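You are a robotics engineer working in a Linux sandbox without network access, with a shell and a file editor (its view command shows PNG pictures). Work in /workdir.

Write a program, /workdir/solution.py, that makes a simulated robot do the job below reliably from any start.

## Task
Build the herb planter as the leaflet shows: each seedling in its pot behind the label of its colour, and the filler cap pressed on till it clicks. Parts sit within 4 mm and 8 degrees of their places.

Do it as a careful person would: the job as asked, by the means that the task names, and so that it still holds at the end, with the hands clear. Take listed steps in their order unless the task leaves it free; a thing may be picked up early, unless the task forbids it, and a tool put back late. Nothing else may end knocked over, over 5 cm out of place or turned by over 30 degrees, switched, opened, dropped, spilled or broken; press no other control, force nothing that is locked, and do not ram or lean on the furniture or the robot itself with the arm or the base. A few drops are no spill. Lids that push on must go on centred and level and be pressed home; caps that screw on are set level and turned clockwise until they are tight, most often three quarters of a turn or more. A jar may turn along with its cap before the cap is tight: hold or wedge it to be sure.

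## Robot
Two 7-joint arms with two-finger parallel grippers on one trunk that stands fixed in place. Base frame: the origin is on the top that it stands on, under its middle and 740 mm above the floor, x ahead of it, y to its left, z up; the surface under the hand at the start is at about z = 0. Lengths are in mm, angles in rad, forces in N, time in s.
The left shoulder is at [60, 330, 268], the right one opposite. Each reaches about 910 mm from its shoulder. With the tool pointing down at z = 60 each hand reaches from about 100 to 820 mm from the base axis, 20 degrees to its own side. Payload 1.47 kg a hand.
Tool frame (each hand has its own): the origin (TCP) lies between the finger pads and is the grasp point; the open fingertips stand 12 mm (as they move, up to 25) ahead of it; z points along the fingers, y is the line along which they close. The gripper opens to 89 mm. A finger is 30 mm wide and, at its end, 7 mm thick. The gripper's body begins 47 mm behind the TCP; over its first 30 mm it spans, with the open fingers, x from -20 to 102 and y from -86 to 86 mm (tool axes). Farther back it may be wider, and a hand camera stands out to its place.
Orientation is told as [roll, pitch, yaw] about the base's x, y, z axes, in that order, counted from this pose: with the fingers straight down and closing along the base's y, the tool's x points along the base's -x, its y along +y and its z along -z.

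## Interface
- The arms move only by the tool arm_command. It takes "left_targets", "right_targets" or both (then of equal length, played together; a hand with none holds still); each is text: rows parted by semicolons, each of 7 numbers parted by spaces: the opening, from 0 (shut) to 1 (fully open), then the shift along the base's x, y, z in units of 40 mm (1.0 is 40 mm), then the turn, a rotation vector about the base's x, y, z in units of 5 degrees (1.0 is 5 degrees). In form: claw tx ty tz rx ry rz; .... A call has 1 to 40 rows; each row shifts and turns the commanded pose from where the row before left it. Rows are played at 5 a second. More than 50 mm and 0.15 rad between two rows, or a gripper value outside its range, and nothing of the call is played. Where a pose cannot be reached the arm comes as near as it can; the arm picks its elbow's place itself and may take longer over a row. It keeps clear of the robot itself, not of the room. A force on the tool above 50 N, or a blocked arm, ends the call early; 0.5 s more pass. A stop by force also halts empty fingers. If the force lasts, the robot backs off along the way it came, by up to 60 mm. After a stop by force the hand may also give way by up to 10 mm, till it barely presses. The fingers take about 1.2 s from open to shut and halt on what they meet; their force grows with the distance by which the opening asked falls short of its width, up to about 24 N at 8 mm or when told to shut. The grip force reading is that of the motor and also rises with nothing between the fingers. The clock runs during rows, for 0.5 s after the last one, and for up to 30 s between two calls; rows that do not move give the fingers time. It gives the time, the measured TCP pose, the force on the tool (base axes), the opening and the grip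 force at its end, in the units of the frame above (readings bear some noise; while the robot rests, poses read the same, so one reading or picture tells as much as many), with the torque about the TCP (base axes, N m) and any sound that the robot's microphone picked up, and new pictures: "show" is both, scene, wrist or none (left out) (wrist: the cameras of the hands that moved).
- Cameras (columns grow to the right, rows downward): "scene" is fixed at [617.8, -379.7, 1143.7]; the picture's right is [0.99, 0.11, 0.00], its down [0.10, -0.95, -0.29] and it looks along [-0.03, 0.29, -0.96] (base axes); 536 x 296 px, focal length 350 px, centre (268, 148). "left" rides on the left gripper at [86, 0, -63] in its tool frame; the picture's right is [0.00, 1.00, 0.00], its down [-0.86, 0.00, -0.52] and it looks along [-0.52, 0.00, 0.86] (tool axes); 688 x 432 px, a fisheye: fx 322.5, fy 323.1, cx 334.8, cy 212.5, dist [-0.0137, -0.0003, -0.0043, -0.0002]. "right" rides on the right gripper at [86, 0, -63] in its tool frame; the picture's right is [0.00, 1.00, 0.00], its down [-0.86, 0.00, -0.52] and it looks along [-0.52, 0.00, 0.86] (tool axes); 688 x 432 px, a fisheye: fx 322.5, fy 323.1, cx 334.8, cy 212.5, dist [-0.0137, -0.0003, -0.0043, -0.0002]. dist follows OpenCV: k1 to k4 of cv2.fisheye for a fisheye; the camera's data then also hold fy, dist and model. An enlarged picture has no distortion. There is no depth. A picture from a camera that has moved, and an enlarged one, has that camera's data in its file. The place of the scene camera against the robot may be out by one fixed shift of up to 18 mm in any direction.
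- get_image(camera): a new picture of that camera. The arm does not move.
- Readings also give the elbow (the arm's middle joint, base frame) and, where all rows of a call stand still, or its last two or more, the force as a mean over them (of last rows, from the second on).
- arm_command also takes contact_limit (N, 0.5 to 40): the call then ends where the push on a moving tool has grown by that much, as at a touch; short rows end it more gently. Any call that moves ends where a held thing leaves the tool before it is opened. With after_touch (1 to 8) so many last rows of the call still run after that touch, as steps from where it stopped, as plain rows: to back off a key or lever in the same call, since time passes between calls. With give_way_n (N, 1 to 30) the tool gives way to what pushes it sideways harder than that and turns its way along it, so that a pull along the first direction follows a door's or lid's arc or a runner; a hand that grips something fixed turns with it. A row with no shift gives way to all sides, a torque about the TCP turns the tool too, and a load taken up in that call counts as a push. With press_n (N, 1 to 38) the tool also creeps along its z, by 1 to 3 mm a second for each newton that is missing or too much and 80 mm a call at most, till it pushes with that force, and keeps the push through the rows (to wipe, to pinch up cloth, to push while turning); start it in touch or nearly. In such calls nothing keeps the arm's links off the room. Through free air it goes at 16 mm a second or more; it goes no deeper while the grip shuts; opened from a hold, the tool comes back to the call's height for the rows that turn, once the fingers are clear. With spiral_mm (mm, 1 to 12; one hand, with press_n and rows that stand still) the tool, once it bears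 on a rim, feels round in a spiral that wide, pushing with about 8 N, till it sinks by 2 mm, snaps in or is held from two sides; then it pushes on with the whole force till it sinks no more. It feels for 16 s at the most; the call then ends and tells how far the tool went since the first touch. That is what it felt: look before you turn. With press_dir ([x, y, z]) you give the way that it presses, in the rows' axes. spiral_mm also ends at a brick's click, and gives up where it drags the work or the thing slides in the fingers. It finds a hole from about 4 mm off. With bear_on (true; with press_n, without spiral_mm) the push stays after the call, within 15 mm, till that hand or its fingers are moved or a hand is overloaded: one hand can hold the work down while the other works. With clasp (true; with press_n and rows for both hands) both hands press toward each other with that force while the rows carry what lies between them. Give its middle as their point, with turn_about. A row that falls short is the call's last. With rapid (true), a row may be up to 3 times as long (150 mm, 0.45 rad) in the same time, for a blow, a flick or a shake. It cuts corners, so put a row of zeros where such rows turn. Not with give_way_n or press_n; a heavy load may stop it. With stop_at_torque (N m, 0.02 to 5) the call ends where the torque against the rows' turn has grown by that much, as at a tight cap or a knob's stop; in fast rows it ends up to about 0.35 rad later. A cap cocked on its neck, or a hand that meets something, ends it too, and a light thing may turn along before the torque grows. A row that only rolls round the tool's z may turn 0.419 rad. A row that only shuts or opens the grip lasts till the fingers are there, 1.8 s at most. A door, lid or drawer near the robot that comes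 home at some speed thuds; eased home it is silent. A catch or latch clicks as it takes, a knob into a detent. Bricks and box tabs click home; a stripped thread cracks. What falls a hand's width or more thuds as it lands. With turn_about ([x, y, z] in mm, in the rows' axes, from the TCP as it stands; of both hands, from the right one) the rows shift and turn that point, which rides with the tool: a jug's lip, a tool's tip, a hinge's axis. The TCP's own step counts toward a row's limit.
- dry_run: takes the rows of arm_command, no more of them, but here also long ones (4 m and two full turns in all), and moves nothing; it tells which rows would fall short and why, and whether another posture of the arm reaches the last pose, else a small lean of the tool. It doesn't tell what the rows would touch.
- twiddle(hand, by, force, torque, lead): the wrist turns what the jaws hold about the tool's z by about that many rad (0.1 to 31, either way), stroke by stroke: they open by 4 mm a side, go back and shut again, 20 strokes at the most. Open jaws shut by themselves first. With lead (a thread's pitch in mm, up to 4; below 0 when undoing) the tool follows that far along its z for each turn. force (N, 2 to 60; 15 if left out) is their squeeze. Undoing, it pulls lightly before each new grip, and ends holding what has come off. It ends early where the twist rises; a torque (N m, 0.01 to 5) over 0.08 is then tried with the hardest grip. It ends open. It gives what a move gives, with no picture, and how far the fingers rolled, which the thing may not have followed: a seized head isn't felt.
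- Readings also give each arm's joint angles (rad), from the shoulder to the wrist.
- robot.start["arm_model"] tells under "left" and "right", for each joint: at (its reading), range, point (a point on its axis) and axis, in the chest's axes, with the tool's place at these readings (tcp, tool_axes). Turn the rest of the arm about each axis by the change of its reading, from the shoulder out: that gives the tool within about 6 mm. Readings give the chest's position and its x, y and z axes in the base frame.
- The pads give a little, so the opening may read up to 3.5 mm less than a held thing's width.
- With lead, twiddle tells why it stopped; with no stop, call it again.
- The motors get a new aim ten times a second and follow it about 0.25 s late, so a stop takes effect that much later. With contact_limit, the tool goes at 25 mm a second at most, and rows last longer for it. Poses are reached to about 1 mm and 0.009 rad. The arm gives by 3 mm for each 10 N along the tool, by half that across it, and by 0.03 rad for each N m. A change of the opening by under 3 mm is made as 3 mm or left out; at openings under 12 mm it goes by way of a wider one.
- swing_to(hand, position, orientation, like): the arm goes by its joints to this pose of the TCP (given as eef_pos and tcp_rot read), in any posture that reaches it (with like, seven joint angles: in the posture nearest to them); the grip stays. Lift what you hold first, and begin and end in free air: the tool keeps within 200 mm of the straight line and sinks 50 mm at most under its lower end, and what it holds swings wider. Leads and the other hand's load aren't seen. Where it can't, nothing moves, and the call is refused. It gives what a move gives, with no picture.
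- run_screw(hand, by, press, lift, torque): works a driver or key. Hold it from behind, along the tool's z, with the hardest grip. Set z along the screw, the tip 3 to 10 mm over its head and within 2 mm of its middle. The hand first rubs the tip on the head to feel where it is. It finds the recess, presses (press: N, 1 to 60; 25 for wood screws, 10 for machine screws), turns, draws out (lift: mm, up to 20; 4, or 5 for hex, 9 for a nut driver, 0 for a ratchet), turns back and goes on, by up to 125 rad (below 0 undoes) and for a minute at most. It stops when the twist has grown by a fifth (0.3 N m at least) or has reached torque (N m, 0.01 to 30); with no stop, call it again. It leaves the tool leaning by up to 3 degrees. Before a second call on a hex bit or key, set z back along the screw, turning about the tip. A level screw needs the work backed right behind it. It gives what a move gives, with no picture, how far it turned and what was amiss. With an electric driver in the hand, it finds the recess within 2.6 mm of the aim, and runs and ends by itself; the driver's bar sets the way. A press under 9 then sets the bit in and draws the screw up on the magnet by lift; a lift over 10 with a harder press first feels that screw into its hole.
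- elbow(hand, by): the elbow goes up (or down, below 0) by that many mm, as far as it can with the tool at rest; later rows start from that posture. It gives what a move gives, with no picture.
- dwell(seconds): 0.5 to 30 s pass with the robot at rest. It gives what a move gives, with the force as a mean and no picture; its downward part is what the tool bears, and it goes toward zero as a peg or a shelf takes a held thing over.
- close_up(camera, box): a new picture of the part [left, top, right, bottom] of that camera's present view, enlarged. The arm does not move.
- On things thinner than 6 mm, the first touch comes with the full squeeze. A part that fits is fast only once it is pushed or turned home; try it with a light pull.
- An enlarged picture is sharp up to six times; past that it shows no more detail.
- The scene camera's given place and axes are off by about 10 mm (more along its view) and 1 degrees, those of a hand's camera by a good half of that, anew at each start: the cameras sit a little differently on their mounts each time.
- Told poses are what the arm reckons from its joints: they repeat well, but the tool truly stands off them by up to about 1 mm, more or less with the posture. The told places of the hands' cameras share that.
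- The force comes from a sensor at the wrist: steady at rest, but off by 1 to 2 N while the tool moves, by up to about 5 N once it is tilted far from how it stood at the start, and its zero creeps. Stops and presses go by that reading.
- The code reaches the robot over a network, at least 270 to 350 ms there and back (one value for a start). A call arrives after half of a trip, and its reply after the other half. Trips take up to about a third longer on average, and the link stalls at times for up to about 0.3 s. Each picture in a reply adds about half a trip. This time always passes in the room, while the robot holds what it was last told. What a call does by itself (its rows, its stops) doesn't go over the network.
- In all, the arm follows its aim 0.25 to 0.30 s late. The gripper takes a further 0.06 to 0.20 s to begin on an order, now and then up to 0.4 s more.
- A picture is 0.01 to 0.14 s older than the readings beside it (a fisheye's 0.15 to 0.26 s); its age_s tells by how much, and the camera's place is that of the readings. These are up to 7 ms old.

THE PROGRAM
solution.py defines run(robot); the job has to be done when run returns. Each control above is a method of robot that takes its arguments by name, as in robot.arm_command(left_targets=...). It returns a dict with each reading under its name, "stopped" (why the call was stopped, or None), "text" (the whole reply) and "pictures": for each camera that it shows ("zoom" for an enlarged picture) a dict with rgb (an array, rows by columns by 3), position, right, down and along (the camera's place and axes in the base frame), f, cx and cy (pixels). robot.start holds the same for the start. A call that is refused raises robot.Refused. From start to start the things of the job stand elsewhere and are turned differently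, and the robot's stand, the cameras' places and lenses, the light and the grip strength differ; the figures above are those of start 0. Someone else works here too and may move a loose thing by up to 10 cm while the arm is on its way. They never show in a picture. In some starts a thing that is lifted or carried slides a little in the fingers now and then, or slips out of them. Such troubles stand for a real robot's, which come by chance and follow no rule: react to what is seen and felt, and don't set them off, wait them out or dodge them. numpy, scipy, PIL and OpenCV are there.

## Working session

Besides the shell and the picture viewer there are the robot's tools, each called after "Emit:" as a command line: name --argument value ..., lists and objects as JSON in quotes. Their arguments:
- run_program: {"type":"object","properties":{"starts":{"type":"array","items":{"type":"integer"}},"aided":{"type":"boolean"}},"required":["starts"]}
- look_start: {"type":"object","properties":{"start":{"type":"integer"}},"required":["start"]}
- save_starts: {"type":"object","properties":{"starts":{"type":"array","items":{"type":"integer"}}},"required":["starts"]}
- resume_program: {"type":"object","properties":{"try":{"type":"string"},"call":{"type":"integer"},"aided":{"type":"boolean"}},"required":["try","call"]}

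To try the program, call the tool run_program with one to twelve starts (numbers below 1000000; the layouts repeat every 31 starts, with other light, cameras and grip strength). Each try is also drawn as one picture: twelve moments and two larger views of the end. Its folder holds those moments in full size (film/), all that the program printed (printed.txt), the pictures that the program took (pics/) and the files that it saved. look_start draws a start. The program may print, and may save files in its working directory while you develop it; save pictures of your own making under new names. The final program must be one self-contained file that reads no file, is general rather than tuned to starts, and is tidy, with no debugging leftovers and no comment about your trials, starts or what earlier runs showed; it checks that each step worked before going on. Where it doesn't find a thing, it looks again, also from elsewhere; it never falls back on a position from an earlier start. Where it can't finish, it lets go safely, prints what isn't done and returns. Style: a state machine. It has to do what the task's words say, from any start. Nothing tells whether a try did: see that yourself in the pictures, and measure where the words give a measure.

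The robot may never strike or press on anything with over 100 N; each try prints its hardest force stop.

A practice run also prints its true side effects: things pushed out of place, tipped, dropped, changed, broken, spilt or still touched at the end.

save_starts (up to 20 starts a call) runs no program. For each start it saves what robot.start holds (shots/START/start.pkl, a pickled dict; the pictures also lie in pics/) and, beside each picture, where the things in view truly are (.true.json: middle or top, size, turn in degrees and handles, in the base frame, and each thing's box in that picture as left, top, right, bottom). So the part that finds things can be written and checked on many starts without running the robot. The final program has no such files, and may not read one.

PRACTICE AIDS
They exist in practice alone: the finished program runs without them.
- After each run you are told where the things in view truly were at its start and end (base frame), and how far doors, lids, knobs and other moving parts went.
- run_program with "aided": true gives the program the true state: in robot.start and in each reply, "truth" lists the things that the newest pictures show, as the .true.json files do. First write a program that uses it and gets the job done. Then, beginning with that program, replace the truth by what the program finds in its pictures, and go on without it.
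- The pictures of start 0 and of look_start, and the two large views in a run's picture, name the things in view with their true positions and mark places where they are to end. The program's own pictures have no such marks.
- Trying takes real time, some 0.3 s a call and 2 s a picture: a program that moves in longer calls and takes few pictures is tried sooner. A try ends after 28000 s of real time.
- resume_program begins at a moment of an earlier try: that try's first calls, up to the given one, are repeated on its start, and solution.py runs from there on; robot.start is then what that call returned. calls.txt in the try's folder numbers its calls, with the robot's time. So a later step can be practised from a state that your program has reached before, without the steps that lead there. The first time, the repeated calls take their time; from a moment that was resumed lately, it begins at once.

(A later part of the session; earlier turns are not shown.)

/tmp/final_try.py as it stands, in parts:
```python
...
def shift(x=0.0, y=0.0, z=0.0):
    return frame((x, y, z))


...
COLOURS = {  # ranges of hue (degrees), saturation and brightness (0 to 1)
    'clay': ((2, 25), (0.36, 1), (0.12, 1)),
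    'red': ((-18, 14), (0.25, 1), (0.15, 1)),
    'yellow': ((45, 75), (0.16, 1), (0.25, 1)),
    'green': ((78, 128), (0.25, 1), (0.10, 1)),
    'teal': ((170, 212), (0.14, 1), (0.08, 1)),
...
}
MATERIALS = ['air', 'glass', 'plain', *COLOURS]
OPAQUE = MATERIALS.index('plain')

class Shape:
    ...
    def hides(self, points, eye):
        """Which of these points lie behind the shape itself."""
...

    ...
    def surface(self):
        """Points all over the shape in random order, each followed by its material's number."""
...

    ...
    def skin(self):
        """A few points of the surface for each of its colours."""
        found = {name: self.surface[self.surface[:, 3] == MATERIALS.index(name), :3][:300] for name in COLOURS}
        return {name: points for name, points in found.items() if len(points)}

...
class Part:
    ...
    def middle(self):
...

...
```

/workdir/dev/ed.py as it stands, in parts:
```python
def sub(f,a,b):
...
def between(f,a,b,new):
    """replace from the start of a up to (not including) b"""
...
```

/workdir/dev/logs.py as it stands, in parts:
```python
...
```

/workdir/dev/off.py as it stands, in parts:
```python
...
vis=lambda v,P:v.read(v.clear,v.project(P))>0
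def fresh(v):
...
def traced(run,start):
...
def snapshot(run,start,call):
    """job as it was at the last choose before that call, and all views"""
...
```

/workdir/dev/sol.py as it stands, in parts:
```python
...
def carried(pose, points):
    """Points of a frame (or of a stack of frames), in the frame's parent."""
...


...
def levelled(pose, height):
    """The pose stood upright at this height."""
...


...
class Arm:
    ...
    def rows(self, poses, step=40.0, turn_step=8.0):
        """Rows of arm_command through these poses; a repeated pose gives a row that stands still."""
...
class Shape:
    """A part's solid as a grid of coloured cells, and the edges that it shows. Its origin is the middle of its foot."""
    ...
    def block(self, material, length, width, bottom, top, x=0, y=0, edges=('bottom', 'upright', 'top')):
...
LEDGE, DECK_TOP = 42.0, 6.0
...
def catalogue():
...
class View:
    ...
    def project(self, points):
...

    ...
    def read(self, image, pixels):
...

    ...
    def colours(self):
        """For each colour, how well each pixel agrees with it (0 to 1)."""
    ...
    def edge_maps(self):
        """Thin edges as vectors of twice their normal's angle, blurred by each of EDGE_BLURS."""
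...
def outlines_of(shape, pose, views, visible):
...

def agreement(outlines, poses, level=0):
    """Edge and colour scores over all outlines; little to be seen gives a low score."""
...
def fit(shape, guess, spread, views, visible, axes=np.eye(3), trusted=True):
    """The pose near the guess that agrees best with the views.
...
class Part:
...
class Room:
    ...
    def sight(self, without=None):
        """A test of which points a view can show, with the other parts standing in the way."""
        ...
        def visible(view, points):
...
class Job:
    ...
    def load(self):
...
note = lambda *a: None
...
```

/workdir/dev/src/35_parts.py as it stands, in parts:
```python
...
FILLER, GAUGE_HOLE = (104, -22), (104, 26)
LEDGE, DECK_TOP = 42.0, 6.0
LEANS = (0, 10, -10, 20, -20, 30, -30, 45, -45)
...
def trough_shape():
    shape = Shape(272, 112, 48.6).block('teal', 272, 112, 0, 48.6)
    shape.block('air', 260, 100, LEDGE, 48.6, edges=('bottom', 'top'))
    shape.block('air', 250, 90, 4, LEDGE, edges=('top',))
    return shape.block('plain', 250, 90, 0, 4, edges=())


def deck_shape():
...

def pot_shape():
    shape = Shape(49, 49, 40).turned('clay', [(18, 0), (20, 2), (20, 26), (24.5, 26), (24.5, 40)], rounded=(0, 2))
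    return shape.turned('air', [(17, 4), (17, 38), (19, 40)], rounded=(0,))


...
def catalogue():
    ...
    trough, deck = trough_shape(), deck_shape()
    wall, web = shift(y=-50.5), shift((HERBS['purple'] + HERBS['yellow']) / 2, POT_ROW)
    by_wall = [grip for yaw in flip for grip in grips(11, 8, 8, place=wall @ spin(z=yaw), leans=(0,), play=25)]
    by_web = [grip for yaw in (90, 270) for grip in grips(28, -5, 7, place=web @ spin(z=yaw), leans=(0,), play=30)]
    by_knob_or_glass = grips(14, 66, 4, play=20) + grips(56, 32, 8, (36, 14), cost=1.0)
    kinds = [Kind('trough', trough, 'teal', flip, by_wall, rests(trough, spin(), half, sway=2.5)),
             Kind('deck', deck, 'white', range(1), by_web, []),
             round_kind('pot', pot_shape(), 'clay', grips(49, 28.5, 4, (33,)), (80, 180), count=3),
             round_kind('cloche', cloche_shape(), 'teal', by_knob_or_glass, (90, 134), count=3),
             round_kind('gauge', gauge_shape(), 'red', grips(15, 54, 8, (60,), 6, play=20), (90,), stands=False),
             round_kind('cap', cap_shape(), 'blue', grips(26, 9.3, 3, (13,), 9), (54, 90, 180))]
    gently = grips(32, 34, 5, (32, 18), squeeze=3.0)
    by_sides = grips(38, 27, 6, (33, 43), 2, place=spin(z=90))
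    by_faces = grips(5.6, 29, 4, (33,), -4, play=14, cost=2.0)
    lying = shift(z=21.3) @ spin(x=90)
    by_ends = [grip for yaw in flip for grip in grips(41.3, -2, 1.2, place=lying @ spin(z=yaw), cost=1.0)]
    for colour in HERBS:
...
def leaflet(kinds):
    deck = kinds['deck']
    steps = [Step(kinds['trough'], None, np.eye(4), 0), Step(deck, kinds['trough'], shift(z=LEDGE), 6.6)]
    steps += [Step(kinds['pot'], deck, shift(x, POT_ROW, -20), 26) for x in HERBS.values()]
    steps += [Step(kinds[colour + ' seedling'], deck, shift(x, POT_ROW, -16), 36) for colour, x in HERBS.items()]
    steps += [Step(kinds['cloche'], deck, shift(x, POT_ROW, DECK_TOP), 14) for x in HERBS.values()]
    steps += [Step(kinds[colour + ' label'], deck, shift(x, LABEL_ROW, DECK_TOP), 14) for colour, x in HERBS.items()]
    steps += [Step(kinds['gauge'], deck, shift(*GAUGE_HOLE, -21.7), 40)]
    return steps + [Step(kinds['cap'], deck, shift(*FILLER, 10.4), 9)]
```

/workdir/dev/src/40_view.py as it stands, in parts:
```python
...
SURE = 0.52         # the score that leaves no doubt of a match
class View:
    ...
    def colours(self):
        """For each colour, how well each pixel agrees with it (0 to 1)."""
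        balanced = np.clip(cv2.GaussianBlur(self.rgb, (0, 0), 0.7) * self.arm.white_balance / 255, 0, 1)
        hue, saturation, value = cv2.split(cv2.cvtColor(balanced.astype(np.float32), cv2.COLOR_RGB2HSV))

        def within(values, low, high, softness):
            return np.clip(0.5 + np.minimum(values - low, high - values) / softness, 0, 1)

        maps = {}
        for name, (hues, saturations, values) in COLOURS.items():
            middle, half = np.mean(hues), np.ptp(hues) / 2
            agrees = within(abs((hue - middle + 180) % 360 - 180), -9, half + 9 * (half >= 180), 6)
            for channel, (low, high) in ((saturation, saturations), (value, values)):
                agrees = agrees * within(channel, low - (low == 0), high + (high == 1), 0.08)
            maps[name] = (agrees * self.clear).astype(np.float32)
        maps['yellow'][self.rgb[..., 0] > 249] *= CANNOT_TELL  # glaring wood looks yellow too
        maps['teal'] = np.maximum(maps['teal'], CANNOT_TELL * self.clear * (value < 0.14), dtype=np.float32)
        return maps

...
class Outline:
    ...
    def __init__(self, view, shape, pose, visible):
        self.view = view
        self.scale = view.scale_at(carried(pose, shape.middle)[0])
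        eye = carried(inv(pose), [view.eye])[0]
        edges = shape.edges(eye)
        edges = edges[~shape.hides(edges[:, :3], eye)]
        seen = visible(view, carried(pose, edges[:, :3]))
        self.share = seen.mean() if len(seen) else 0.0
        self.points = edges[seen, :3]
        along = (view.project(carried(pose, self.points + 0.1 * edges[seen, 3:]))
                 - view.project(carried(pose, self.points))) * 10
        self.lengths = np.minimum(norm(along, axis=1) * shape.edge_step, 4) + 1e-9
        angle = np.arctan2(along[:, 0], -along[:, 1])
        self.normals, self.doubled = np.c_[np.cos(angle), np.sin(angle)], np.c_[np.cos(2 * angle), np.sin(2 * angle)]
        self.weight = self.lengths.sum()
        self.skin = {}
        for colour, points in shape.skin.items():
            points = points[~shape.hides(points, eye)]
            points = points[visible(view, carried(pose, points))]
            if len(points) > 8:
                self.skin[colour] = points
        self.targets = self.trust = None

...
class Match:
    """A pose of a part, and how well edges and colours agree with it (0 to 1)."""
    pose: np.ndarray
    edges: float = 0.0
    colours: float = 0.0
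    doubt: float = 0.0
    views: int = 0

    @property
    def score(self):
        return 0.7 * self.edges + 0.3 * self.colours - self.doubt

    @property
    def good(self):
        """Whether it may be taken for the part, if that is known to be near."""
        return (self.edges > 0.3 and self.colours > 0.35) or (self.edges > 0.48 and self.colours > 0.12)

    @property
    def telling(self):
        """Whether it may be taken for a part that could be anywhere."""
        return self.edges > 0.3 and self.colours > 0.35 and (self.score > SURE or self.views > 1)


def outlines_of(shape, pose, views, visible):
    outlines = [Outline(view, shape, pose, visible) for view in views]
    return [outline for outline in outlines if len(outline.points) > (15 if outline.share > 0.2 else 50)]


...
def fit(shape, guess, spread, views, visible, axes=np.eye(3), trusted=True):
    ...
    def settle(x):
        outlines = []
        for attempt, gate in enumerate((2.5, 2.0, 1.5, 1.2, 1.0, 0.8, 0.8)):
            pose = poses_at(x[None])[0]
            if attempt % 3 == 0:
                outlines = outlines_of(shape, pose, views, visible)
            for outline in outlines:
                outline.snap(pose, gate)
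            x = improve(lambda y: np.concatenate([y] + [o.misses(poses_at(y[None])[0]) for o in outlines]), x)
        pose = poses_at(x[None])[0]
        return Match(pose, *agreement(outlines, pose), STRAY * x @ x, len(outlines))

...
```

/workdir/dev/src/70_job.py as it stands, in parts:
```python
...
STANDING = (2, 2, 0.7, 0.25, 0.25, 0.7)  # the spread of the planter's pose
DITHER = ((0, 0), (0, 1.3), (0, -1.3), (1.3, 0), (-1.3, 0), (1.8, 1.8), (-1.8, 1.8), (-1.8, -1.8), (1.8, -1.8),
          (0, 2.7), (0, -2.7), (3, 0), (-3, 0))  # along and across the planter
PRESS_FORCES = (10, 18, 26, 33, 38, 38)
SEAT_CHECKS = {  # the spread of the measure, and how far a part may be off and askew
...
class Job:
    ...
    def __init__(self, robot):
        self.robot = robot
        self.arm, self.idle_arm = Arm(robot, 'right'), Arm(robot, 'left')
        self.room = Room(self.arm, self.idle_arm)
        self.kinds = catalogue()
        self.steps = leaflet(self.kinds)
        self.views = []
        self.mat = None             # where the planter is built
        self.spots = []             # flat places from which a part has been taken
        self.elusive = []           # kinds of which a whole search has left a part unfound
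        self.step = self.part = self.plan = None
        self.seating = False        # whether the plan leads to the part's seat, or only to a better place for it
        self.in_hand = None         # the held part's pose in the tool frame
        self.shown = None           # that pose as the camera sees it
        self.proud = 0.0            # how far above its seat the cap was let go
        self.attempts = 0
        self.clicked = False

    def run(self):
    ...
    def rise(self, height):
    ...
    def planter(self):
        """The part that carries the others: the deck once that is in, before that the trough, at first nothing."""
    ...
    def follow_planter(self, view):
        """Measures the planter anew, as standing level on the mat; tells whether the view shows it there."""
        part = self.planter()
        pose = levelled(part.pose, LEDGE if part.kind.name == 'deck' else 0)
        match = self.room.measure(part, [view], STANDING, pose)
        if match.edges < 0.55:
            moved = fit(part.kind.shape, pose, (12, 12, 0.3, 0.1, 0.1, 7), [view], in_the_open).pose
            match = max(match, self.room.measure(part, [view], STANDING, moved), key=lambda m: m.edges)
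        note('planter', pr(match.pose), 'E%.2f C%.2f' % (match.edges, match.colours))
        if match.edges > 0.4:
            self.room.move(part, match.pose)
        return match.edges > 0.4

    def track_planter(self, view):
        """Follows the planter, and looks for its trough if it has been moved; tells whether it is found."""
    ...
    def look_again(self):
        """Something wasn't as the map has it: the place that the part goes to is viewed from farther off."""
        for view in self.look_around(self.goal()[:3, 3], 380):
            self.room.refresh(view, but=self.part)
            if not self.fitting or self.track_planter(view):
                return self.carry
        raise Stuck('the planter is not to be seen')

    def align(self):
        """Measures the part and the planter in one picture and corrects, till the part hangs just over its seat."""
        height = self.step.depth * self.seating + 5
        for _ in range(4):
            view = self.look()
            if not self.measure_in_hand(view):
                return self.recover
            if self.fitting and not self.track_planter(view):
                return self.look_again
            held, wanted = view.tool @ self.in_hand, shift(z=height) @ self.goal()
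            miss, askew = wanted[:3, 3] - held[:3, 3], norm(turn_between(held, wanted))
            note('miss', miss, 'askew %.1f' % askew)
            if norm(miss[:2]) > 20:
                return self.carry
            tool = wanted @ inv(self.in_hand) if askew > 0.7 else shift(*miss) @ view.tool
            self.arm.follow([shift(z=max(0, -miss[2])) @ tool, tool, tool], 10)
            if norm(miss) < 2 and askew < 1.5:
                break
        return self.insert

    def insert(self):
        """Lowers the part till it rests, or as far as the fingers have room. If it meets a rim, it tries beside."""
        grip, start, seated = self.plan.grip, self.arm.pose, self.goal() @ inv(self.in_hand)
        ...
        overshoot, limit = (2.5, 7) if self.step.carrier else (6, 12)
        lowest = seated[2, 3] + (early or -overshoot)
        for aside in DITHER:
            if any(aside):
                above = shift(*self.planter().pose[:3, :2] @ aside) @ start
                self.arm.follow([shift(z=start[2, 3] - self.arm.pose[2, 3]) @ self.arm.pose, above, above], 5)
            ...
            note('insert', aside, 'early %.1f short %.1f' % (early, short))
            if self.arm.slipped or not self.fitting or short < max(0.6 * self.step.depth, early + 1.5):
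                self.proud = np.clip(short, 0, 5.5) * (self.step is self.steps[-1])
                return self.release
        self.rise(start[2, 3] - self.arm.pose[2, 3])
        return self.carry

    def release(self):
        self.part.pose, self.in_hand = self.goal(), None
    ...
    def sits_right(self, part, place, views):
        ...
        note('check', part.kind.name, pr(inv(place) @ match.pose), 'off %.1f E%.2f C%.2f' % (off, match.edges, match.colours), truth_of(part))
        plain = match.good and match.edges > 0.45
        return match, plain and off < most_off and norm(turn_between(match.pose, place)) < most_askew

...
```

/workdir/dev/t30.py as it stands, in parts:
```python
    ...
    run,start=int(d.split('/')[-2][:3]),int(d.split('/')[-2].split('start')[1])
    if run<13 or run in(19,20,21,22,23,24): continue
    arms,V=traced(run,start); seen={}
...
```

```bash
cd /workdir/dev; sed -i 's/run in(19,20,21,22,23,24)/run in(14,19,20,21,22,23,24)/' t30.py; timeout 570 python3 t30.py; nproc
```

```text
13 14 ((86.0, 224.0, 28.0), 90) [4, 34, 107, 108, 121, 122] E0.37 C0.56
13 7 ((95.0, 155.0, 44.0), 11) [4, 25, 26, 27, 28, 32, 88, 89] E0.62 C0.65
13 7 ((95.0, 155.0, 45.0), 11) [90] E0.64 C0.36
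15 1 ((101.0, 153.0, 45.0), 11) [4, 25, 26, 27, 28, 87, 88, 89] E0.66 C0.62
15 1 ((373.0, -193.0, 47.0), 75) [91, 92, 93] E0.42 C0.81
15 14 ((86.0, 224.0, 28.0), 90) [4, 28, 103, 104] E0.34 C0.71
15 14 ((86.0, 225.0, 28.0), 90) [105] E0.38 C0.90
15 4 ((75.0, 152.0, 45.0), 11) [4, 25, 26, 27, 28, 32, 81, 82] E0.55 C0.63
15 5 ((59.0, 154.0, 44.0), 11) [4, 43, 44, 45, 52, 127, 128, 129] E0.61 C0.67
15 5 ((59.0, 154.0, 45.0), 11) [143] E0.64 C0.62
15 6 ((155.0, 154.0, 45.0), 11) [4, 8, 10, 25, 26, 27, 28, 29] E0.56 C0.60
15 6 ((173.0, 102.0, 38.0), 92) [133] E0.20 C0.44
15 6 ((178.0, 103.0, 38.0), 89) [134, 135] E0.38 C0.57
15 6 ((176.0, 103.0, 38.0), 89) [145, 146, 147, 148, 149, 150, 151, 152] E0.40 C0.70
16 0 ((360.0, -112.0, 38.0), 90) [111, 112, 113, 114, 121, 122] E0.43 C0.69
16 0 ((361.0, -112.0, 38.0), 90) [123] E0.41 C0.75
16 0 ((443.0, -191.0, 46.0), 14) [125, 126, 127, 128, 129, 130, 131] E0.65 C0.96
16 7 ((95.0, 155.0, 44.0), 11) [4, 25, 40, 41, 42, 43] E0.58 C0.62
17 6 ((155.0, 154.0, 45.0), 11) [4, 8, 10, 25, 26, 27, 28, 32] E0.57 C0.60
17 6 ((280.0, -195.0, 45.0), 13) [101, 102, 103, 104, 105, 106, 107] E0.58 C0.75
17 6 ((335.0, -41.0, 38.0), 90) [124, 125, 127, 129] E0.39 C0.81
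17 7 ((95.0, 155.0, 44.0), 11) [4, 25, 26, 27, 28, 33, 88, 89] E0.60 C0.61
17 7 ((220.0, -12.0, 42.0), 135) [94, 95, 96, 97, 98, 99, 110, 111] E0.51 C0.44
17 7 ((196.0, -125.0, 38.0), 90) [126, 127, 129, 130, 131] E0.47 C0.72
17 7 ((235.0, 57.0, 42.0), 135) [141, 142, 143, 144, 146] E0.45 C0.49
17 7 ((234.0, 57.0, 42.0), 134) [147] E0.53 C0.61
17 7 ((224.0, 74.0, 38.0), 90) [151, 152] E0.41 C0.60
17 7 ((222.0, 74.0, 38.0), 90) [154] E0.47 C0.66
18 10 ((597.0, -341.0, 28.0), 90) [121, 123, 124, 125, 126] E0.31 C0.57
18 10 ((344.0, -98.0, 38.0), 90) [139, 140, 141, 142] E0.42 C0.57
18 10 ((464.0, -50.0, 38.0), 90) [146, 147, 149] E0.35 C0.55
18 10 ((463.0, -49.0, 38.0), 90) [151] E0.41 C0.85
18 12 ((59.0, 148.0, 45.0), 11) [4, 41, 42, 43, 44, 56, 57, 121] E0.57 C0.59
18 12 ((346.0, -175.0, 40.0), 131) [134, 135, 136, 137, 138] E0.56 C0.60
18 12 ((346.0, -175.0, 40.0), 130) [139] E0.34 C0.43
18 12 ((225.0, 70.0, 38.0), 90) [143, 144, 145, 146, 147, 151, 152] E0.58 C0.59
18 8 ((260.0, -260.0, 32.0), 135) [119, 120, 121, 122, 123, 124, 125, 133] E0.44 C0.57
18 9 ((305.0, -185.0, 47.0), 18) [165, 166, 167, 168, 169, 170] E0.63 C0.70
18 9 ((305.0, -185.0, 47.0), 19) [171] E0.61 C0.45
26 21 ((114.0, 183.0, 28.0), 90) [4, 32, 33, 34, 35, 81, 82] E0.55 C0.55
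26 21 ((112.0, 184.0, 28.0), 90) [83] E0.26 C0.44
26 25 ((125.0, 186.0, 30.0), 106) [4, 23, 24, 25, 44, 46, 47, 84] E0.39 C0.30
26 25 ((38.0, 139.0, 44.0), 11) [4, 23, 25, 45, 46, 47, 84, 86] E0.50 C0.50
26 25 ((174.0, 188.0, 28.0), 90) [150, 163, 164, 165, 169, 170, 171, 172] E0.37 C0.31
26 25 ((158.0, 183.0, 28.0), 90) [173, 174, 175, 176, 177, 190, 191, 192] E0.39 C0.38
2
```

```bash
cd /workdir/dev; cat > t31.py <<'EOF'
from off import *
C=pickle.load(open('/tmp/cloches.pkl','rb')); K=catalogue(); sh=K['cloche'].shape
by={}
for c in C: by.setdefault(c[:2],[]).append(c)
keep=[]
for (run,start),cs in by.items():
    arms,V=traced(run,start)
    for _,_,t,idx,P in cs:
        vs=[V[i] for i in idx]
        m=fit(sh,P,(1,1,1,1,1,1),vs[:4],vis)
        if m.edges<0.33: continue
        for v in vs[:4]:
            fresh(v); v.arm.robot=None; v.arm.reading=None; v.truth=None
        keep.append((run,start,t,vs[:4],m.pose))
pickle.dump(keep,open('/tmp/cloches2.pkl','wb')); print(len(keep))
EOF
python3 t31.py; cat > t32.py <<'EOF'
from off import *
C=pickle.load(open('/tmp/cloches2.pkl','rb')); K=catalogue(); sh=K['cloche'].shape
def resp(v,P,E):
    w=carried(P,E[:,:3]); ok=vis(v,w); u=v.project(w); al=(v.project(carried(P,E[:,:3]+.1*E[:,3:]))-u)*10
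    a=np.arctan2(al[:,0],-al[:,1]); L=np.minimum(norm(al,axis=1),3)*ok
    return (v.read(v.edge_maps[0],u)*np.c_[np.cos(2*a),np.sin(2*a)]).sum(1)*L,L
R=np.arange(4,31,1.); Z=np.arange(-2,83,1.); ang=np.linspace(0,2*np.pi,48,endpoint=False); c,s=np.cos(ang),np.sin(ang)
ims=[]
for name,sel in (('up',lambda t:t['tilt']<20),('lying',lambda t:t['tilt']>60)):
    S=np.zeros((3,len(Z),len(R))); W=S+1e-6
    for run,start,t,vs,P in C:
        if not sel(t): continue
        for v in vs:
            eye=carried(inv(P),[v.eye])[0]; b=np.arctan2(eye[1],eye[0]); near=np.cos(ang-b)>0
            zz,rr,aa=np.meshgrid(Z,R,ang,indexing='ij'); E=np.stack([rr*np.cos(aa),rr*np.sin(aa),zz,-np.sin(aa),np.cos(aa),0*aa],-1).reshape(-1,6)
            r,L=resp(v,P,E); r=r.reshape(zz.shape); L=L.reshape(zz.shape)
            for k,m in enumerate((near,~near)): S[k]+=r[...,m].sum(-1); W[k]+=L[...,m].sum(-1)
            zz,rr=np.meshgrid(Z,R,indexing='ij'); d=np.hypot(*eye[:2])
            if d>32:
                for sg in(-1,1):
                    aa=b+sg*np.arccos(rr/d); E=np.stack([rr*np.cos(aa),rr*np.sin(aa),zz,0*aa,0*aa,0*aa+1],-1).reshape(-1,6); r,L=resp(v,P,E); S[2]+=r.reshape(zz.shape); W[2]+=L.reshape(zz.shape)
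            fresh(v)
    for k in range(3):
        im=cv2.applyColorMap(np.clip((S[k]/W[k])[::-1]*350,0,255).astype(np.uint8),cv2.COLORMAP_JET)[...,::-1]; im=cv2.resize(im,None,fx=8,fy=8,interpolation=cv2.INTER_NEAREST)
        for r,z in [(28,0),(28,52),(22,61),(7,66),(7,78),(5,80)]: cv2.circle(im,(int((r-4+.5)*8),int((82-z+.5)*8)),3,(255,255,255),-1)
        ims.append(np.pad(im,((0,0),(0,6),(0,0))))
    print(name,'flank',(S[2]/W[2])[5:50].mean(0)[-9:].round(2),R[-9:])
cv2.imwrite('/tmp/m1.png',np.hstack(ims)[...,::-1])
EOF
python3 t32.py
```

```text
97
up flank [0.13 0.22 0.37 0.48 0.53 0.51 0.45 0.28 0.15] [22. 23. 24. 25. 26. 27. 28. 29. 30.]
lying flank [0.31 0.33 0.37 0.41 0.47 0.47 0.49 0.24 0.06] [22. 23. 24. 25. 26. 27. 28. 29. 30.]
```

View /tmp/m1.png

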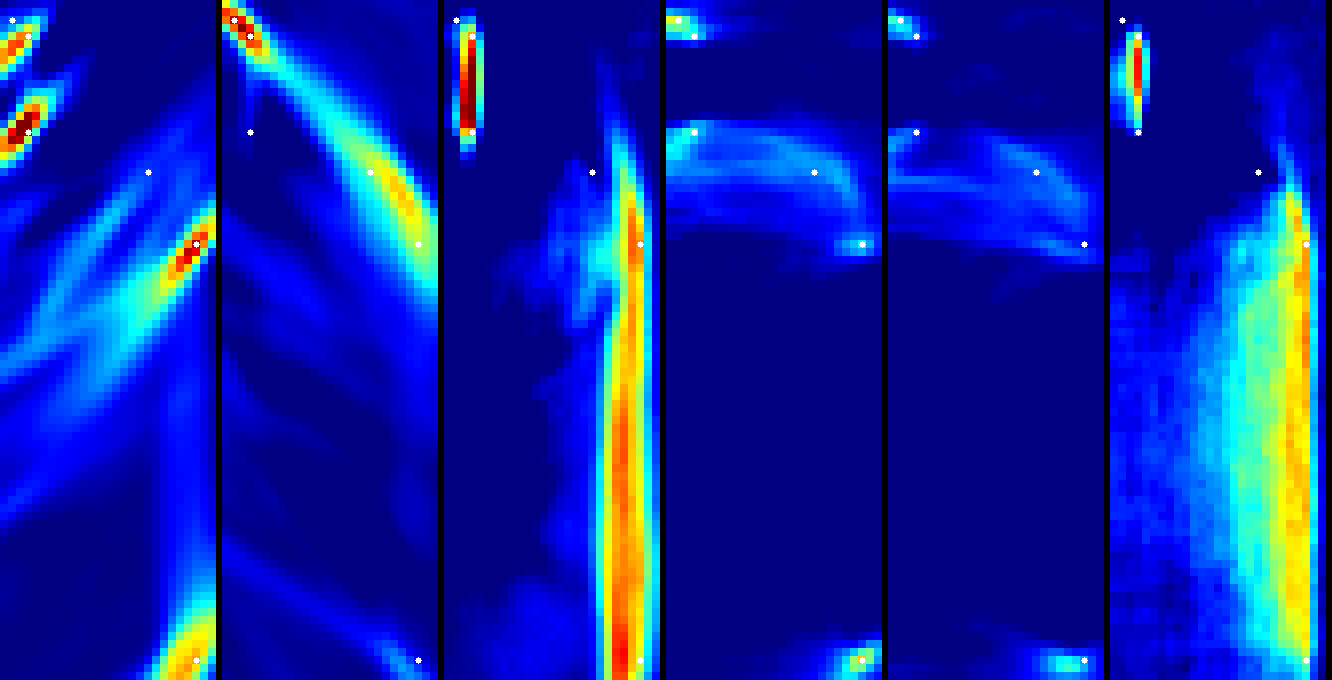

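```bash
cd /workdir/dev; cat > t33.py <<'EOF'
from off import *
def hsv(v):
    b=np.clip(cv2.GaussianBlur(v.rgb,(0,0),0.7)*v.arm.white_balance/255,0,1); return cv2.cvtColor(b.astype(np.float32),cv2.COLOR_RGB2HSV)
rng=np.random.default_rng(0); IN=np.c_[rng.uniform(-15,15,(200,2)),rng.uniform(8,55,200)]
KN=np.c_[rng.uniform(-3.5,3.5,(60,2)),rng.uniform(71,78,60)]
def extra(P,vs,visible):
    t=[];k=[]
    for v in vs:
        H=hsv(v); w=carried(P,IN); w=w[visible(v,w)]
        if len(w)>30:
            h=v.read(H,v.project(w)); t.append((((h[:,0]>48)&(h[:,0]<185)&(h[:,1]<.27)&(h[:,1]>.03))).mean())
        w=carried(P,KN); w=w[visible(v,w)]
        if len(w)>20: k.append(v.read(v.colours['teal'],v.project(w)).mean())
    return np.mean(t) if t else -1, np.mean(k) if k else -1, max(k) if k else -1
if __name__=='__main__':
    C=pickle.load(open('/tmp/cloches2.pkl','rb')); K=catalogue(); sh=K['cloche'].shape
    for run,start,t,vs,P in C:
        if t['tilt']>60 or (t['tilt']>3 and run>17):
            e,c=agreement(outlines_of(sh,P,vs,vis),P)
            print(run,start,t['centre'],t['tilt'],'E%.2f C%.2f'%(e,c),'tint %.2f knob %.2f best %.2f'%extra(P,vs,vis),[round(float(extra(P,[v],vis)[0]),2) for v in vs])
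EOF
python3 t33.py
```

```text
13 14 [86.0, 224.0, 28.0] 90 E0.40 C0.49 tint 0.93 knob 0.89 best 1.00 [0.89, 0.9, 0.97, 0.96]
15 1 [373.0, -193.0, 47.0] 75 E0.42 C0.79 tint 0.88 knob 1.00 best 1.00 [0.72, 1.0, 0.93]
15 14 [86.0, 224.0, 28.0] 90 E0.35 C0.64 tint 0.93 knob 0.97 best 1.00 [0.88, 0.88, 0.96, 0.98]
15 14 [86.0, 225.0, 28.0] 90 E0.42 C0.88 tint 0.93 knob 0.77 best 0.77 [0.93]
15 6 [178.0, 103.0, 38.0] 89 E0.38 C0.57 tint 0.78 knob 0.99 best 1.00 [0.59, 0.97]
15 6 [176.0, 103.0, 38.0] 89 E0.40 C0.70 tint 0.93 knob 1.00 best 1.00 [0.94, 0.92, 0.93, 0.93]
16 0 [360.0, -112.0, 38.0] 90 E0.43 C0.69 tint 0.91 knob 0.94 best 1.00 [0.9, 0.96, 0.81, 0.94]
16 0 [361.0, -112.0, 38.0] 90 E0.41 C0.73 tint 0.95 knob 1.00 best 1.00 [0.95]
17 6 [335.0, -41.0, 38.0] 90 E0.40 C0.73 tint 0.78 knob 1.00 best 1.00 [0.94, 0.84, 0.6, 0.76]
17 7 [220.0, -12.0, 42.0] 135 E0.50 C0.44 tint 0.94 knob 0.23 best 0.72 [0.9, 0.98, 0.92, 0.96]
17 7 [196.0, -125.0, 38.0] 90 E0.47 C0.72 tint 0.93 knob 0.99 best 1.00 [0.97, 0.95, 0.93, 0.86]
17 7 [235.0, 57.0, 42.0] 135 E0.44 C0.50 tint 0.98 knob 0.35 best 1.00 [0.95, 0.99, 0.99, 0.98]
17 7 [234.0, 57.0, 42.0] 134 E0.55 C0.66 tint 0.93 knob 0.99 best 0.99 [0.93]
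17 7 [224.0, 74.0, 38.0] 90 E0.41 C0.61 tint 0.97 knob 1.00 best 1.00 [0.95, 0.99]
17 7 [222.0, 74.0, 38.0] 90 E0.46 C0.66 tint 0.98 knob 1.00 best 1.00 [0.98]
18 10 [344.0, -98.0, 38.0] 90 E0.43 C0.55 tint 0.73 knob 0.99 best 1.00 [0.89, 0.57, 0.76, 0.69]
18 10 [464.0, -50.0, 38.0] 90 E0.35 C0.56 tint 0.84 knob 1.00 best 1.00 [0.95, 0.88, 0.69]
18 10 [463.0, -49.0, 38.0] 90 E0.42 C0.85 tint 0.77 knob 0.87 best 0.87 [0.77]
18 12 [59.0, 148.0, 45.0] 11 E0.57 C0.59 tint 0.90 knob 1.00 best 1.00 [0.78, 0.9, 0.96, 0.98]
18 12 [346.0, -175.0, 40.0] 131 E0.56 C0.59 tint 0.95 knob 0.99 best 1.00 [0.97, 0.91, 0.97, 0.94]
18 12 [346.0, -175.0, 40.0] 130 E0.33 C0.43 tint 0.95 knob 0.77 best 0.77 [0.95]
18 12 [225.0, 70.0, 38.0] 90 E0.58 C0.59 tint 0.95 knob 0.92 best 1.00 [0.9, 0.95, 0.98, 0.98]
18 8 [260.0, -260.0, 32.0] 135 E0.44 C0.56 tint 0.98 knob 0.75 best 1.00 [0.99, 0.94, 0.99, 1.0]
18 9 [305.0, -185.0, 47.0] 18 E0.63 C0.70 tint 0.83 knob 1.00 best 1.00 [0.7, 0.92, 0.72, 0.95]
18 9 [305.0, -185.0, 47.0] 19 E0.61 C0.45 tint 0.98 knob 0.50 best 0.50 [0.98]
26 21 [114.0, 183.0, 28.0] 90 E0.55 C0.55 tint 0.49 knob 1.00 best 1.00 [0.69, 0.29, 0.49, 0.49]
26 25 [125.0, 186.0, 30.0] 106 E0.40 C0.29 tint 0.93 knob 0.44 best 1.00 [1.0, 0.95, 0.75, 1.0]
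26 25 [38.0, 139.0, 44.0] 11 E0.50 C0.50 tint 0.79 knob 1.00 best 1.00 [0.76, 0.92, 0.75, 0.75]
26 25 [174.0, 188.0, 28.0] 90 E0.37 C0.31 tint 0.93 knob 0.64 best 1.00 [0.94, 1.0, 0.91, 0.86]
26 25 [158.0, 183.0, 28.0] 90 E0.39 C0.38 tint 0.94 knob 0.88 best 1.00 [0.98, 0.99, 0.98, 0.81]
```

```bash
cd /workdir/dev; cat > t34.py <<'EOF'
from off import *
import copy
STAND=(2,2,.7,.25,.25,.7)
for run,start in eval(sys.argv[1]):
    tr=open(f'/workdir/runs/{run:03d}_start{start}/trace.txt').read()
    L=[(int(a),int(b)) for a,b,z in re.findall(r'\[ *(\d+) +\d+s p(\d+)\] planter \(\S+ \S+ (\S+)\)',tr) if float(z)>30]
    L=L[::3] if start!=21 else L[-40::2]
    S=pickle.load(open(f'/workdir/runs/{run:03d}_start{start}/snaps.pkl','rb'))
    j0,V=snapshot(run,start,99999); rows=[]
    deck=j0.kinds['deck'].shape; rim=copy.copy(deck); rim.creases=deck.creases+Shape(272,112,7).block('plain',272,112,0,6.6,edges=('top',)).creases
    for call,p in L:
        d=pickle.loads(zlib.decompress(S[max(k for k in S if k<=call)]))
        j0.room.parts=[Part(j0.kinds[n],*r) for n,*r in d['parts']][:d['n'][0]]
        part=[q for q in j0.room.parts if q.kind.name=='deck'][0]; v=V[p-1]; T=[t for t in v.truth if 'deck' in t['name']]
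        if not T or not part.placed: continue
        pose=levelled(part.pose,LEDGE); sight=j0.room.sight(without=part); r=[]
        for sh in (deck,rim):
            m=fit(sh,pose,STAND,[v],sight); w=fit(sh,fit(sh,pose,(12,12,.3,.1,.1,7),[v],in_the_open).pose,STAND,[v],sight)
            r+=[*(m.pose[:2,3]-T[0]['centre'][:2]),m.edges,*(w.pose[:2,3]-T[0]['centre'][:2]),w.edges]
        rows.append(r); fresh(v)
        if start==21: print(p,np.array(r).round(2))
    R=np.array(rows); print(run,start,len(R),'deck mean',R[:,:3].mean(0),'sd',R[:,:2].std(0),'minE',R[:,2].min().round(2),'| rim',R[:,6:9].mean(0),'sd',R[:,6:8].std(0),'minE',R[:,8].min().round(2),flush=True)
EOF
timeout 570 python3 t34.py "[(26,21),(26,20),(26,24),(18,12),(15,3),(17,7),(18,13)]"
```

```text
122 [-0.77 -0.13  0.45 -0.77 -0.16  0.45 -1.01 -0.06  0.53 -1.01 -0.08  0.53]
124 [0.43 0.86 0.57 0.62 0.9  0.57 0.05 0.6  0.59 0.18 0.6  0.59]
126 [-0.68  0.21  0.33 -0.68  0.22  0.33 -0.93  0.21  0.44 -0.93  0.23  0.44]
128 [-0.99  0.13  0.27  5.98  0.83  0.38 -1.21  0.42  0.4  -1.22  0.51  0.39]
130 [-0.75 -0.29  0.31 -0.76 -0.36  0.31 -0.97  0.08  0.44 -0.97  0.1   0.44]
132 [-0.72 -0.07  0.32 -0.72 -0.03  0.32 -1.03  0.07  0.45 -1.03  0.09  0.45]
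134 [-0.86 -0.25  0.27  6.17  0.79  0.35 -1.    0.14  0.41 -1.    0.18  0.41]
136 [-0.85  0.06  0.46 -0.85  0.07  0.47 -1.04 -0.12  0.55 -1.04 -0.13  0.55]
138 [1.47 0.97 0.49 1.78 0.97 0.5  0.68 0.67 0.53 0.96 0.71 0.53]
140 [0.93 1.11 0.5  1.2  1.14 0.51 0.38 0.81 0.54 0.56 0.85 0.55]
142 [0.88 1.13 0.5  1.11 1.18 0.51 0.3  0.64 0.55 0.51 0.69 0.55]
144 [1.05 1.02 0.44 1.36 1.02 0.44 0.33 0.64 0.51 0.55 0.67 0.51]
146 [1.35 1.01 0.47 1.64 1.02 0.47 0.79 0.67 0.54 1.05 0.7  0.54]
148 [0.83 1.04 0.51 1.06 1.05 0.51 0.31 0.75 0.55 0.48 0.78 0.55]
150 [-0.66 -0.21  0.36 -0.65 -0.13  0.37 -0.86 -0.06  0.48 -0.86 -0.07  0.48]
152 [ 0.13  0.29  0.7   0.14  0.28  0.7  -0.41  0.04  0.65 -0.42  0.04  0.65]
158 [-0.84 -0.38  0.51 -0.85 -0.41  0.51 -1.14 -0.59  0.58 -1.19 -0.5   0.57]
161 [-0.63  0.03  0.47 -0.73  0.01  0.47 -0.82 -0.03  0.62 -0.79 -0.03  0.62]
162 [-0.69  0.05  0.47 -0.66  0.01  0.45 -0.76 -0.04  0.6  -0.67 -0.04  0.6 ]
165 [-0.43 -0.22  0.57 -0.45 -0.19  0.57 -0.67 -0.17  0.67 -0.63 -0.18  0.66]
26 21 20 deck mean [-0.09  0.32  0.45] sd [0.84 0.54] minE 0.27 | rim [-0.45  0.23  0.53] sd [0.66 0.38] minE 0.4
26 20 15 deck mean [0.92 0.22 0.7 ] sd [0.12 0.42] minE 0.58 | rim [0.8  0.43 0.72] sd [0.2  0.42] minE 0.62
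26 24 15 deck mean [0.22 0.64 0.68] sd [0.38 0.25] minE 0.58 | rim [0.1  0.71 0.7 ] sd [0.38 0.25] minE 0.6
18 12 12 deck mean [ 0.94 -0.6   0.71] sd [0.5  0.28] minE 0.59 | rim [ 0.81 -0.62  0.74] sd [0.44 0.3 ] minE 0.62Traceback (most recent call last):
  File "/workdir/dev/t34.py", line 8, in <module>
    S=pickle.load(open(f'/workdir/runs/{run:03d}_start{start}/snaps.pkl','rb'))
                  ~~~~^^^^^^^^^^^^^^^^^^^^^^^^^^^^^^^^^^^^^^^^^^^^^^^^^^^^^^^^
FileNotFoundError: [Errno 2] No such file or directory: '/workdir/runs/015_start3/snaps.pkl'
```

```bash
cd /workdir/dev; cat > /tmp/e2.py <<'EOF'
import sys; sys.path.insert(0,'/workdir/dev')
from ed import *
sub('30_shapes.py',"""    'clay': (""","""    'glass': ((48, 185), (0.03, 0.27), (0.15, 1)),
    'clay': (""")
sub('30_shapes.py',"""MATERIALS = ['air', 'glass', 'plain', *COLOURS]
OPAQUE = MATERIALS.index('plain')""","""MATERIALS = ['air', *COLOURS, 'plain']
OPAQUE = MATERIALS.index('glass') + 1""")
sub('30_shapes.py','''        """A few points of the surface for each of its colours."""
        found = {name: self.surface[self.surface[:, 3] == MATERIALS.index(name), :3][:300] for name in COLOURS}
''','''        """A few points of the surface for each of its colours. Glass shows its tint only toward its middle."""
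        found = {name: self.surface[self.surface[:, 3] == MATERIALS.index(name), :3][:300] for name in COLOURS}
        found['glass'] = 0.55 * found['glass'][:100] + 0.45 * self.middle
''')
sub('35_parts.py',"""def pot_shape():""",'''def seated_deck_shape():
    """The deck with the trough's rim round it, which shows even where the deck's own outline glares."""
    return deck_shape().block('air', 272, 112, RIM - LEDGE, RIM - LEDGE, edges=('top',))


def pot_shape():''')
sub('35_parts.py',"LEDGE, DECK_TOP = 42.0, 6.0","LEDGE, RIM, DECK_TOP = 42.0, 48.6, 6.0")
sub('35_parts.py',"""Shape(272, 112, 48.6).block('teal', 272, 112, 0, 48.6)""","""Shape(272, 112, RIM).block('teal', 272, 112, 0, RIM)""")
sub('35_parts.py',"""260, 100, LEDGE, 48.6,""","""260, 100, LEDGE, RIM,""")
sub('35_parts.py',"""shift(z=LEDGE), 6.6)""","""shift(z=LEDGE), RIM - LEDGE)""")
sub('35_parts.py',"(90, 134), count=3","(90, 106, 134), count=3")
sub('40_view.py',"""        maps['teal'] = np.maximum(""","""        maps['glass'] = np.maximum(maps['glass'], 0.25 * self.clear, dtype=np.float32)  # what is in it hides the tint
        maps['teal'] = np.maximum(""")
sub('40_view.py',"""            points = points[~shape.hides(points, eye)]
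""","""            points = points if colour == 'glass' else points[~shape.hides(points, eye)]
""")
sub('40_view.py',"""    views: int = 0
""","""    views: int = 0
    faint: bool = False  # glass has faint edges, for which its tint makes up
""")
between('40_view.py',"""        return (self.edges > 0.3 and self.colours > 0.35) or""","""\n\ndef outlines_of""",'''        enough = [(0.3, 0.35), (0.48, 0.12)] + [(0.23, 0.52)] * self.faint
        return any(self.edges > edges and self.colours > colours for edges, colours in enough)

    @property
    def telling(self):
        """Whether it may be taken for a part that could be anywhere."""
        return self.good and self.colours > 0.35 and (self.score > SURE or self.views > 1)
''')
sub('40_view.py',"STRAY * x @ x, len(outlines))","STRAY * x @ x, len(outlines), 'glass' in shape.skin)")
between('70_job.py',"DITHER = (","PRESS_FORCES","""DITHER = ((0, 0), (0, -1.3), (-1.3, 0), (0, 1.3), (1.3, 0), (-1.8, -1.8), (-1.8, 1.8), (1.8, 1.8), (1.8, -1.8),
          (0, 2.7), (0, -2.7), (-3, 0), (3, 0))  # along and across the planter
""")
between('70_job.py',"""        part = self.planter()
        pose = levelled(""","        note('planter'","""        part, visible = self.planter(), self.room.sight(without=self.planter())
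        shape, height = (self.seated_deck, LEDGE) if part.kind.name == 'deck' else (part.kind.shape, 0)
        pose = levelled(part.pose, height)
        match = fit(shape, pose, STANDING, [view], visible)
        if match.edges < 0.55:
            moved = fit(shape, pose, (12, 12, 0.3, 0.1, 0.1, 7), [view], in_the_open).pose
            match = max(match, fit(shape, moved, STANDING, [view], visible), key=lambda m: m.edges)
""")
sub('70_job.py',"""        self.kinds = catalogue()
""","""        self.kinds, self.seated_deck = catalogue(), seated_deck_shape()
""")
sub('70_job.py',"""        self.proud = 0.0            # how far""","""        self.sighted = False        # whether the planter has just been measured from farther off
        self.proud = 0.0            # how far""")
sub('70_job.py',"""        self.attempts = 0
        return self.carry
""","""        self.attempts, self.sighted = 0, False
        return self.carry
""")
sub('70_job.py',"""            if not self.fitting or self.track_planter(view):
                return self.carry
""","""            if not self.fitting or self.track_planter(view):
                self.sighted = True
                return self.carry
""")
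sub('70_job.py',"""            if self.fitting and not self.track_planter(view):
                return self.look_again""","""            if self.fitting and not self.track_planter(view) and not self.sighted:
                return self.look_again""")
sub('70_job.py',"""        lowest = seated[2, 3] + (early or -overshoot)
""","""        lowest = seated[2, 3] + (early or -overshoot)
        tips = self.part.kind.name == 'deck' and self.attempts == 1  # with one end on the rim, it goes half way in
        leeway = max((0.35 if tips else 0.6) * self.step.depth, early + 1.5)
""")
sub('70_job.py',"short < max(0.6 * self.step.depth, early + 1.5):","short < leeway:")
sub('70_job.py',"""        self.rise(start[2, 3] - self.arm.pose[2, 3])
        return self.carry
""","""        self.rise(start[2, 3] - self.arm.pose[2, 3])
        self.sighted = False
        return self.carry
""")
EOF
python3 /tmp/e2.py; ./mk.sh; cat src/*.py | grep -v '^ *note(' > /tmp/final_try.py; python3 lint.py /tmp/final_try.py; python3 t33.py | cut -c1-60 | awk 'NR%3==0'; (timeout 500 python3 t9.py "[(26,25),(26,21),(26,20),(15,1),(15,4),(15,5),(15,14)]" > /tmp/o1.txt & timeout 500 python3 t9.py "[(26,24),(17,6),(17,7),(18,12),(18,8),(18,9),(18,13)]" > /tmp/o2.txt; wait); cat /tmp/o1.txt /tmp/o2.txt | cut -c1-250
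```

```text
unused global run
undefined set()
15 14 [86.0, 224.0, 28.0] 90 E0.35 C0.78 tint 0.93 knob 0.97
15 6 [176.0, 103.0, 38.0] 89 E0.40 C0.82 tint 0.93 knob 1.00
17 6 [335.0, -41.0, 38.0] 90 E0.40 C0.75 tint 0.78 knob 1.00
17 7 [235.0, 57.0, 42.0] 135 E0.44 C0.74 tint 0.98 knob 0.35
17 7 [222.0, 74.0, 38.0] 90 E0.46 C0.78 tint 0.98 knob 1.00 
18 10 [463.0, -49.0, 38.0] 90 E0.42 C0.80 tint 0.77 knob 0.8
18 12 [346.0, -175.0, 40.0] 130 E0.33 C0.92 tint 0.95 knob 0
18 9 [305.0, -185.0, 47.0] 18 E0.63 C0.75 tint 0.83 knob 1.0
26 25 [125.0, 186.0, 30.0] 106 E0.40 C0.50 tint 0.93 knob 0.
26 25 [158.0, 183.0, 28.0] 90 E0.39 C0.60 tint 0.94 knob 0.8
26 25 15 34s ['cloche'] [('cloche', [3.0, 0.0, 0.0], 0.39, 105), ('gauge', [1.0, -1.0, 1.0], 0.47, 1), ('purple label', [1.0, -1.0, 0.0], 0.44, 0)]
26 21 16 38s [] [('cloche', [0.0, -0.0, 0.0], 0.43, 89), ('gauge', [-1.0, 1.0, -1.0], 0.47, 1), ('green label', [-0.0, 0.0, -1.0], 0.47, 0), ('yellow label', [-1.0, -0.0, 0.0], 0.45, 0)]
26 20 16 26s [] [('cloche', [3.0, 2.0, 2.0], 0.59, 1), ('purple label', [3.0, -0.0, -0.0], 0.49, 0)]
15 1 16 29s [] [('purple label', [-0.0, -0.0, 1.0], 0.48, 0)]
15 4 16 32s [] [('purple label', [0.0, 1.0, -1.0], 0.41, 0)]
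15 5 16 26s [] [('purple label', [-0.0, 0.0, -1.0], 0.49, 0)]
15 14 16 48s [] [('pot', [-9.0, -0.0, -8.0], 0.58, 1), ('cloche', [1.0, -1.0, -3.0], 0.4, 89), ('purple label', [0.0, -1.0, 1.0], 0.45, 0)]
26 24 16 32s [] [('gauge', [-1.0, 2.0, -0.0], 0.47, 0), ('green label', [0.0, 1.0, 0.0], 0.47, 1), ('purple label', [-0.0, 2.0, -1.0], 0.43, 0)]
17 6 16 31s [] [('pot', [-1.0, 1.0, -5.0], 0.62, 1), ('pot', [-6.0, -6.0, -6.0], 0.53, 0), ('green label', [0.0, -1.0, -0.0], 0.5, 1), ('purple label', [0.0, -1.0, -0.0], 0.47, 0)]
17 7 16 34s [] [('green label', [-1.0, -0.0, -1.0], 0.47, 1), ('purple label', [0.0, -0.0, -2.0], 0.49, 0)]
18 12 16 25s [] [('pot', [-8.0, 1.0, -7.0], 0.57, 1), ('purple label', [2.0, 0.0, -0.0], 0.44, 0)]
18 8 16 30s [] [('cloche', [1.0, 1.0, 4.0], 0.6, 1), ('purple label', [-0.0, 1.0, 0.0], 0.41, 0)]
18 9 16 35s [] [('green label', [-0.0, 0.0, -0.0], 0.48, 0), ('purple label', [-0.0, -0.0, -1.0], 0.43, 0)]
18 13 16 28s [] [('purple label', [-1.0, -0.0, -1.0], 0.48, 0)]
```

```bash
cd /workdir/dev; cat > t35.py <<'EOF'
from off import *
for run,start in eval(sys.argv[1]):
    tr=open(f'/workdir/runs/{run:03d}_start{start}/trace.txt').read()
    L=re.findall(r'\[ *(\d+) +\d+s p(\d+)\] check cloche .* E(\S+) C(\S+) truth \[(.*?)\]',tr)
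    S=pickle.load(open(f'/workdir/runs/{run:03d}_start{start}/snaps.pkl','rb'))
    j0,V=snapshot(run,start,99999); out=[]
    for call,p,E,C,t in L:
        d=pickle.loads(zlib.decompress(S[max(k for k in S if k<=int(call))]))
        j0.room.parts=[Part(j0.kinds[n],*r) for n,*r in d['parts']][:d['n'][0]]; c=np.array(eval(t))
        j0.room.parts=[q for q in j0.room.parts if not(q.kind.name=='cloche' and norm(q.middle-c)<20)]
        m=fit(j0.kinds['cloche'].shape,shift(*c)@shift(z=-40),(2.5,2.5,1,1.5,1.5,2),[V[int(p)-1]],j0.room.sight())
        out.append('%s/%s>%.2f/%.2f%s'%(E,C,m.edges,m.colours,'' if m.good else '!'))
    print(run,start,*out)
EOF
python3 t35.py "[(26,21),(26,20),(26,24),(26,25),(18,12),(18,13)]"
```

```text
26 21 0.49/0.83>0.50/0.64 0.53/0.94>0.53/0.68 0.52/0.78>0.52/0.85 0.56/0.92>0.63/0.73 0.52/0.88>0.57/0.60 0.43/0.84>0.47/0.62 0.39/0.85>0.40/0.59 0.48/0.89>0.59/0.66 0.58/0.93>0.63/0.78 0.55/0.91>0.62/0.60 0.48/0.82>0.55/0.63
26 20 0.66/0.84>0.67/0.72 0.67/0.82>0.67/0.66 0.65/0.76>0.65/0.79 0.55/0.91>0.60/0.84 0.62/0.85>0.64/0.67 0.64/0.78>0.66/0.67
26 24 0.61/0.66>0.61/0.67 0.70/0.72>0.70/0.67 0.63/0.71>0.63/0.71 0.55/0.62>0.63/0.76 0.61/0.64>0.69/0.64 0.66/0.62>0.71/0.64
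26 25 0.62/0.71>0.62/0.74 0.58/0.64>0.59/0.61 0.55/0.67>0.55/0.77 0.54/0.67>0.65/0.82 0.57/0.73>0.60/0.68 0.58/0.66>0.67/0.66
18 12 0.70/0.77>0.70/0.71 0.52/0.68>0.19/0.00! 0.64/0.78>0.64/0.66 0.71/0.73>0.72/0.78
18 13 0.66/0.90>0.66/0.80 0.72/0.85>0.72/0.70 0.66/0.79>0.67/0.82
```

```bash
cd /workdir/dev; cat > /tmp/e3.py <<'EOF'
import sys; sys.path.insert(0,'/workdir/dev')
from ed import *
sub('40_view.py','''    @property
    def telling(self):''','''    @property
    def plain(self):
        """Whether the pose is exact enough to judge the part's seat by."""
        return self.good and self.edges > (0.36 if self.faint and self.colours > 0.52 else 0.45)

    @property
    def telling(self):''')
sub('70_job.py',"""        plain = match.good and match.edges > 0.45
        return match, plain and off""","""        return match, match.plain and off""")
EOF
python3 /tmp/e3.py; ./mk.sh dev; python3 -c "
import ast; ast.parse(open('/workdir/solution.py').read())"
```

```text
(no output)
```

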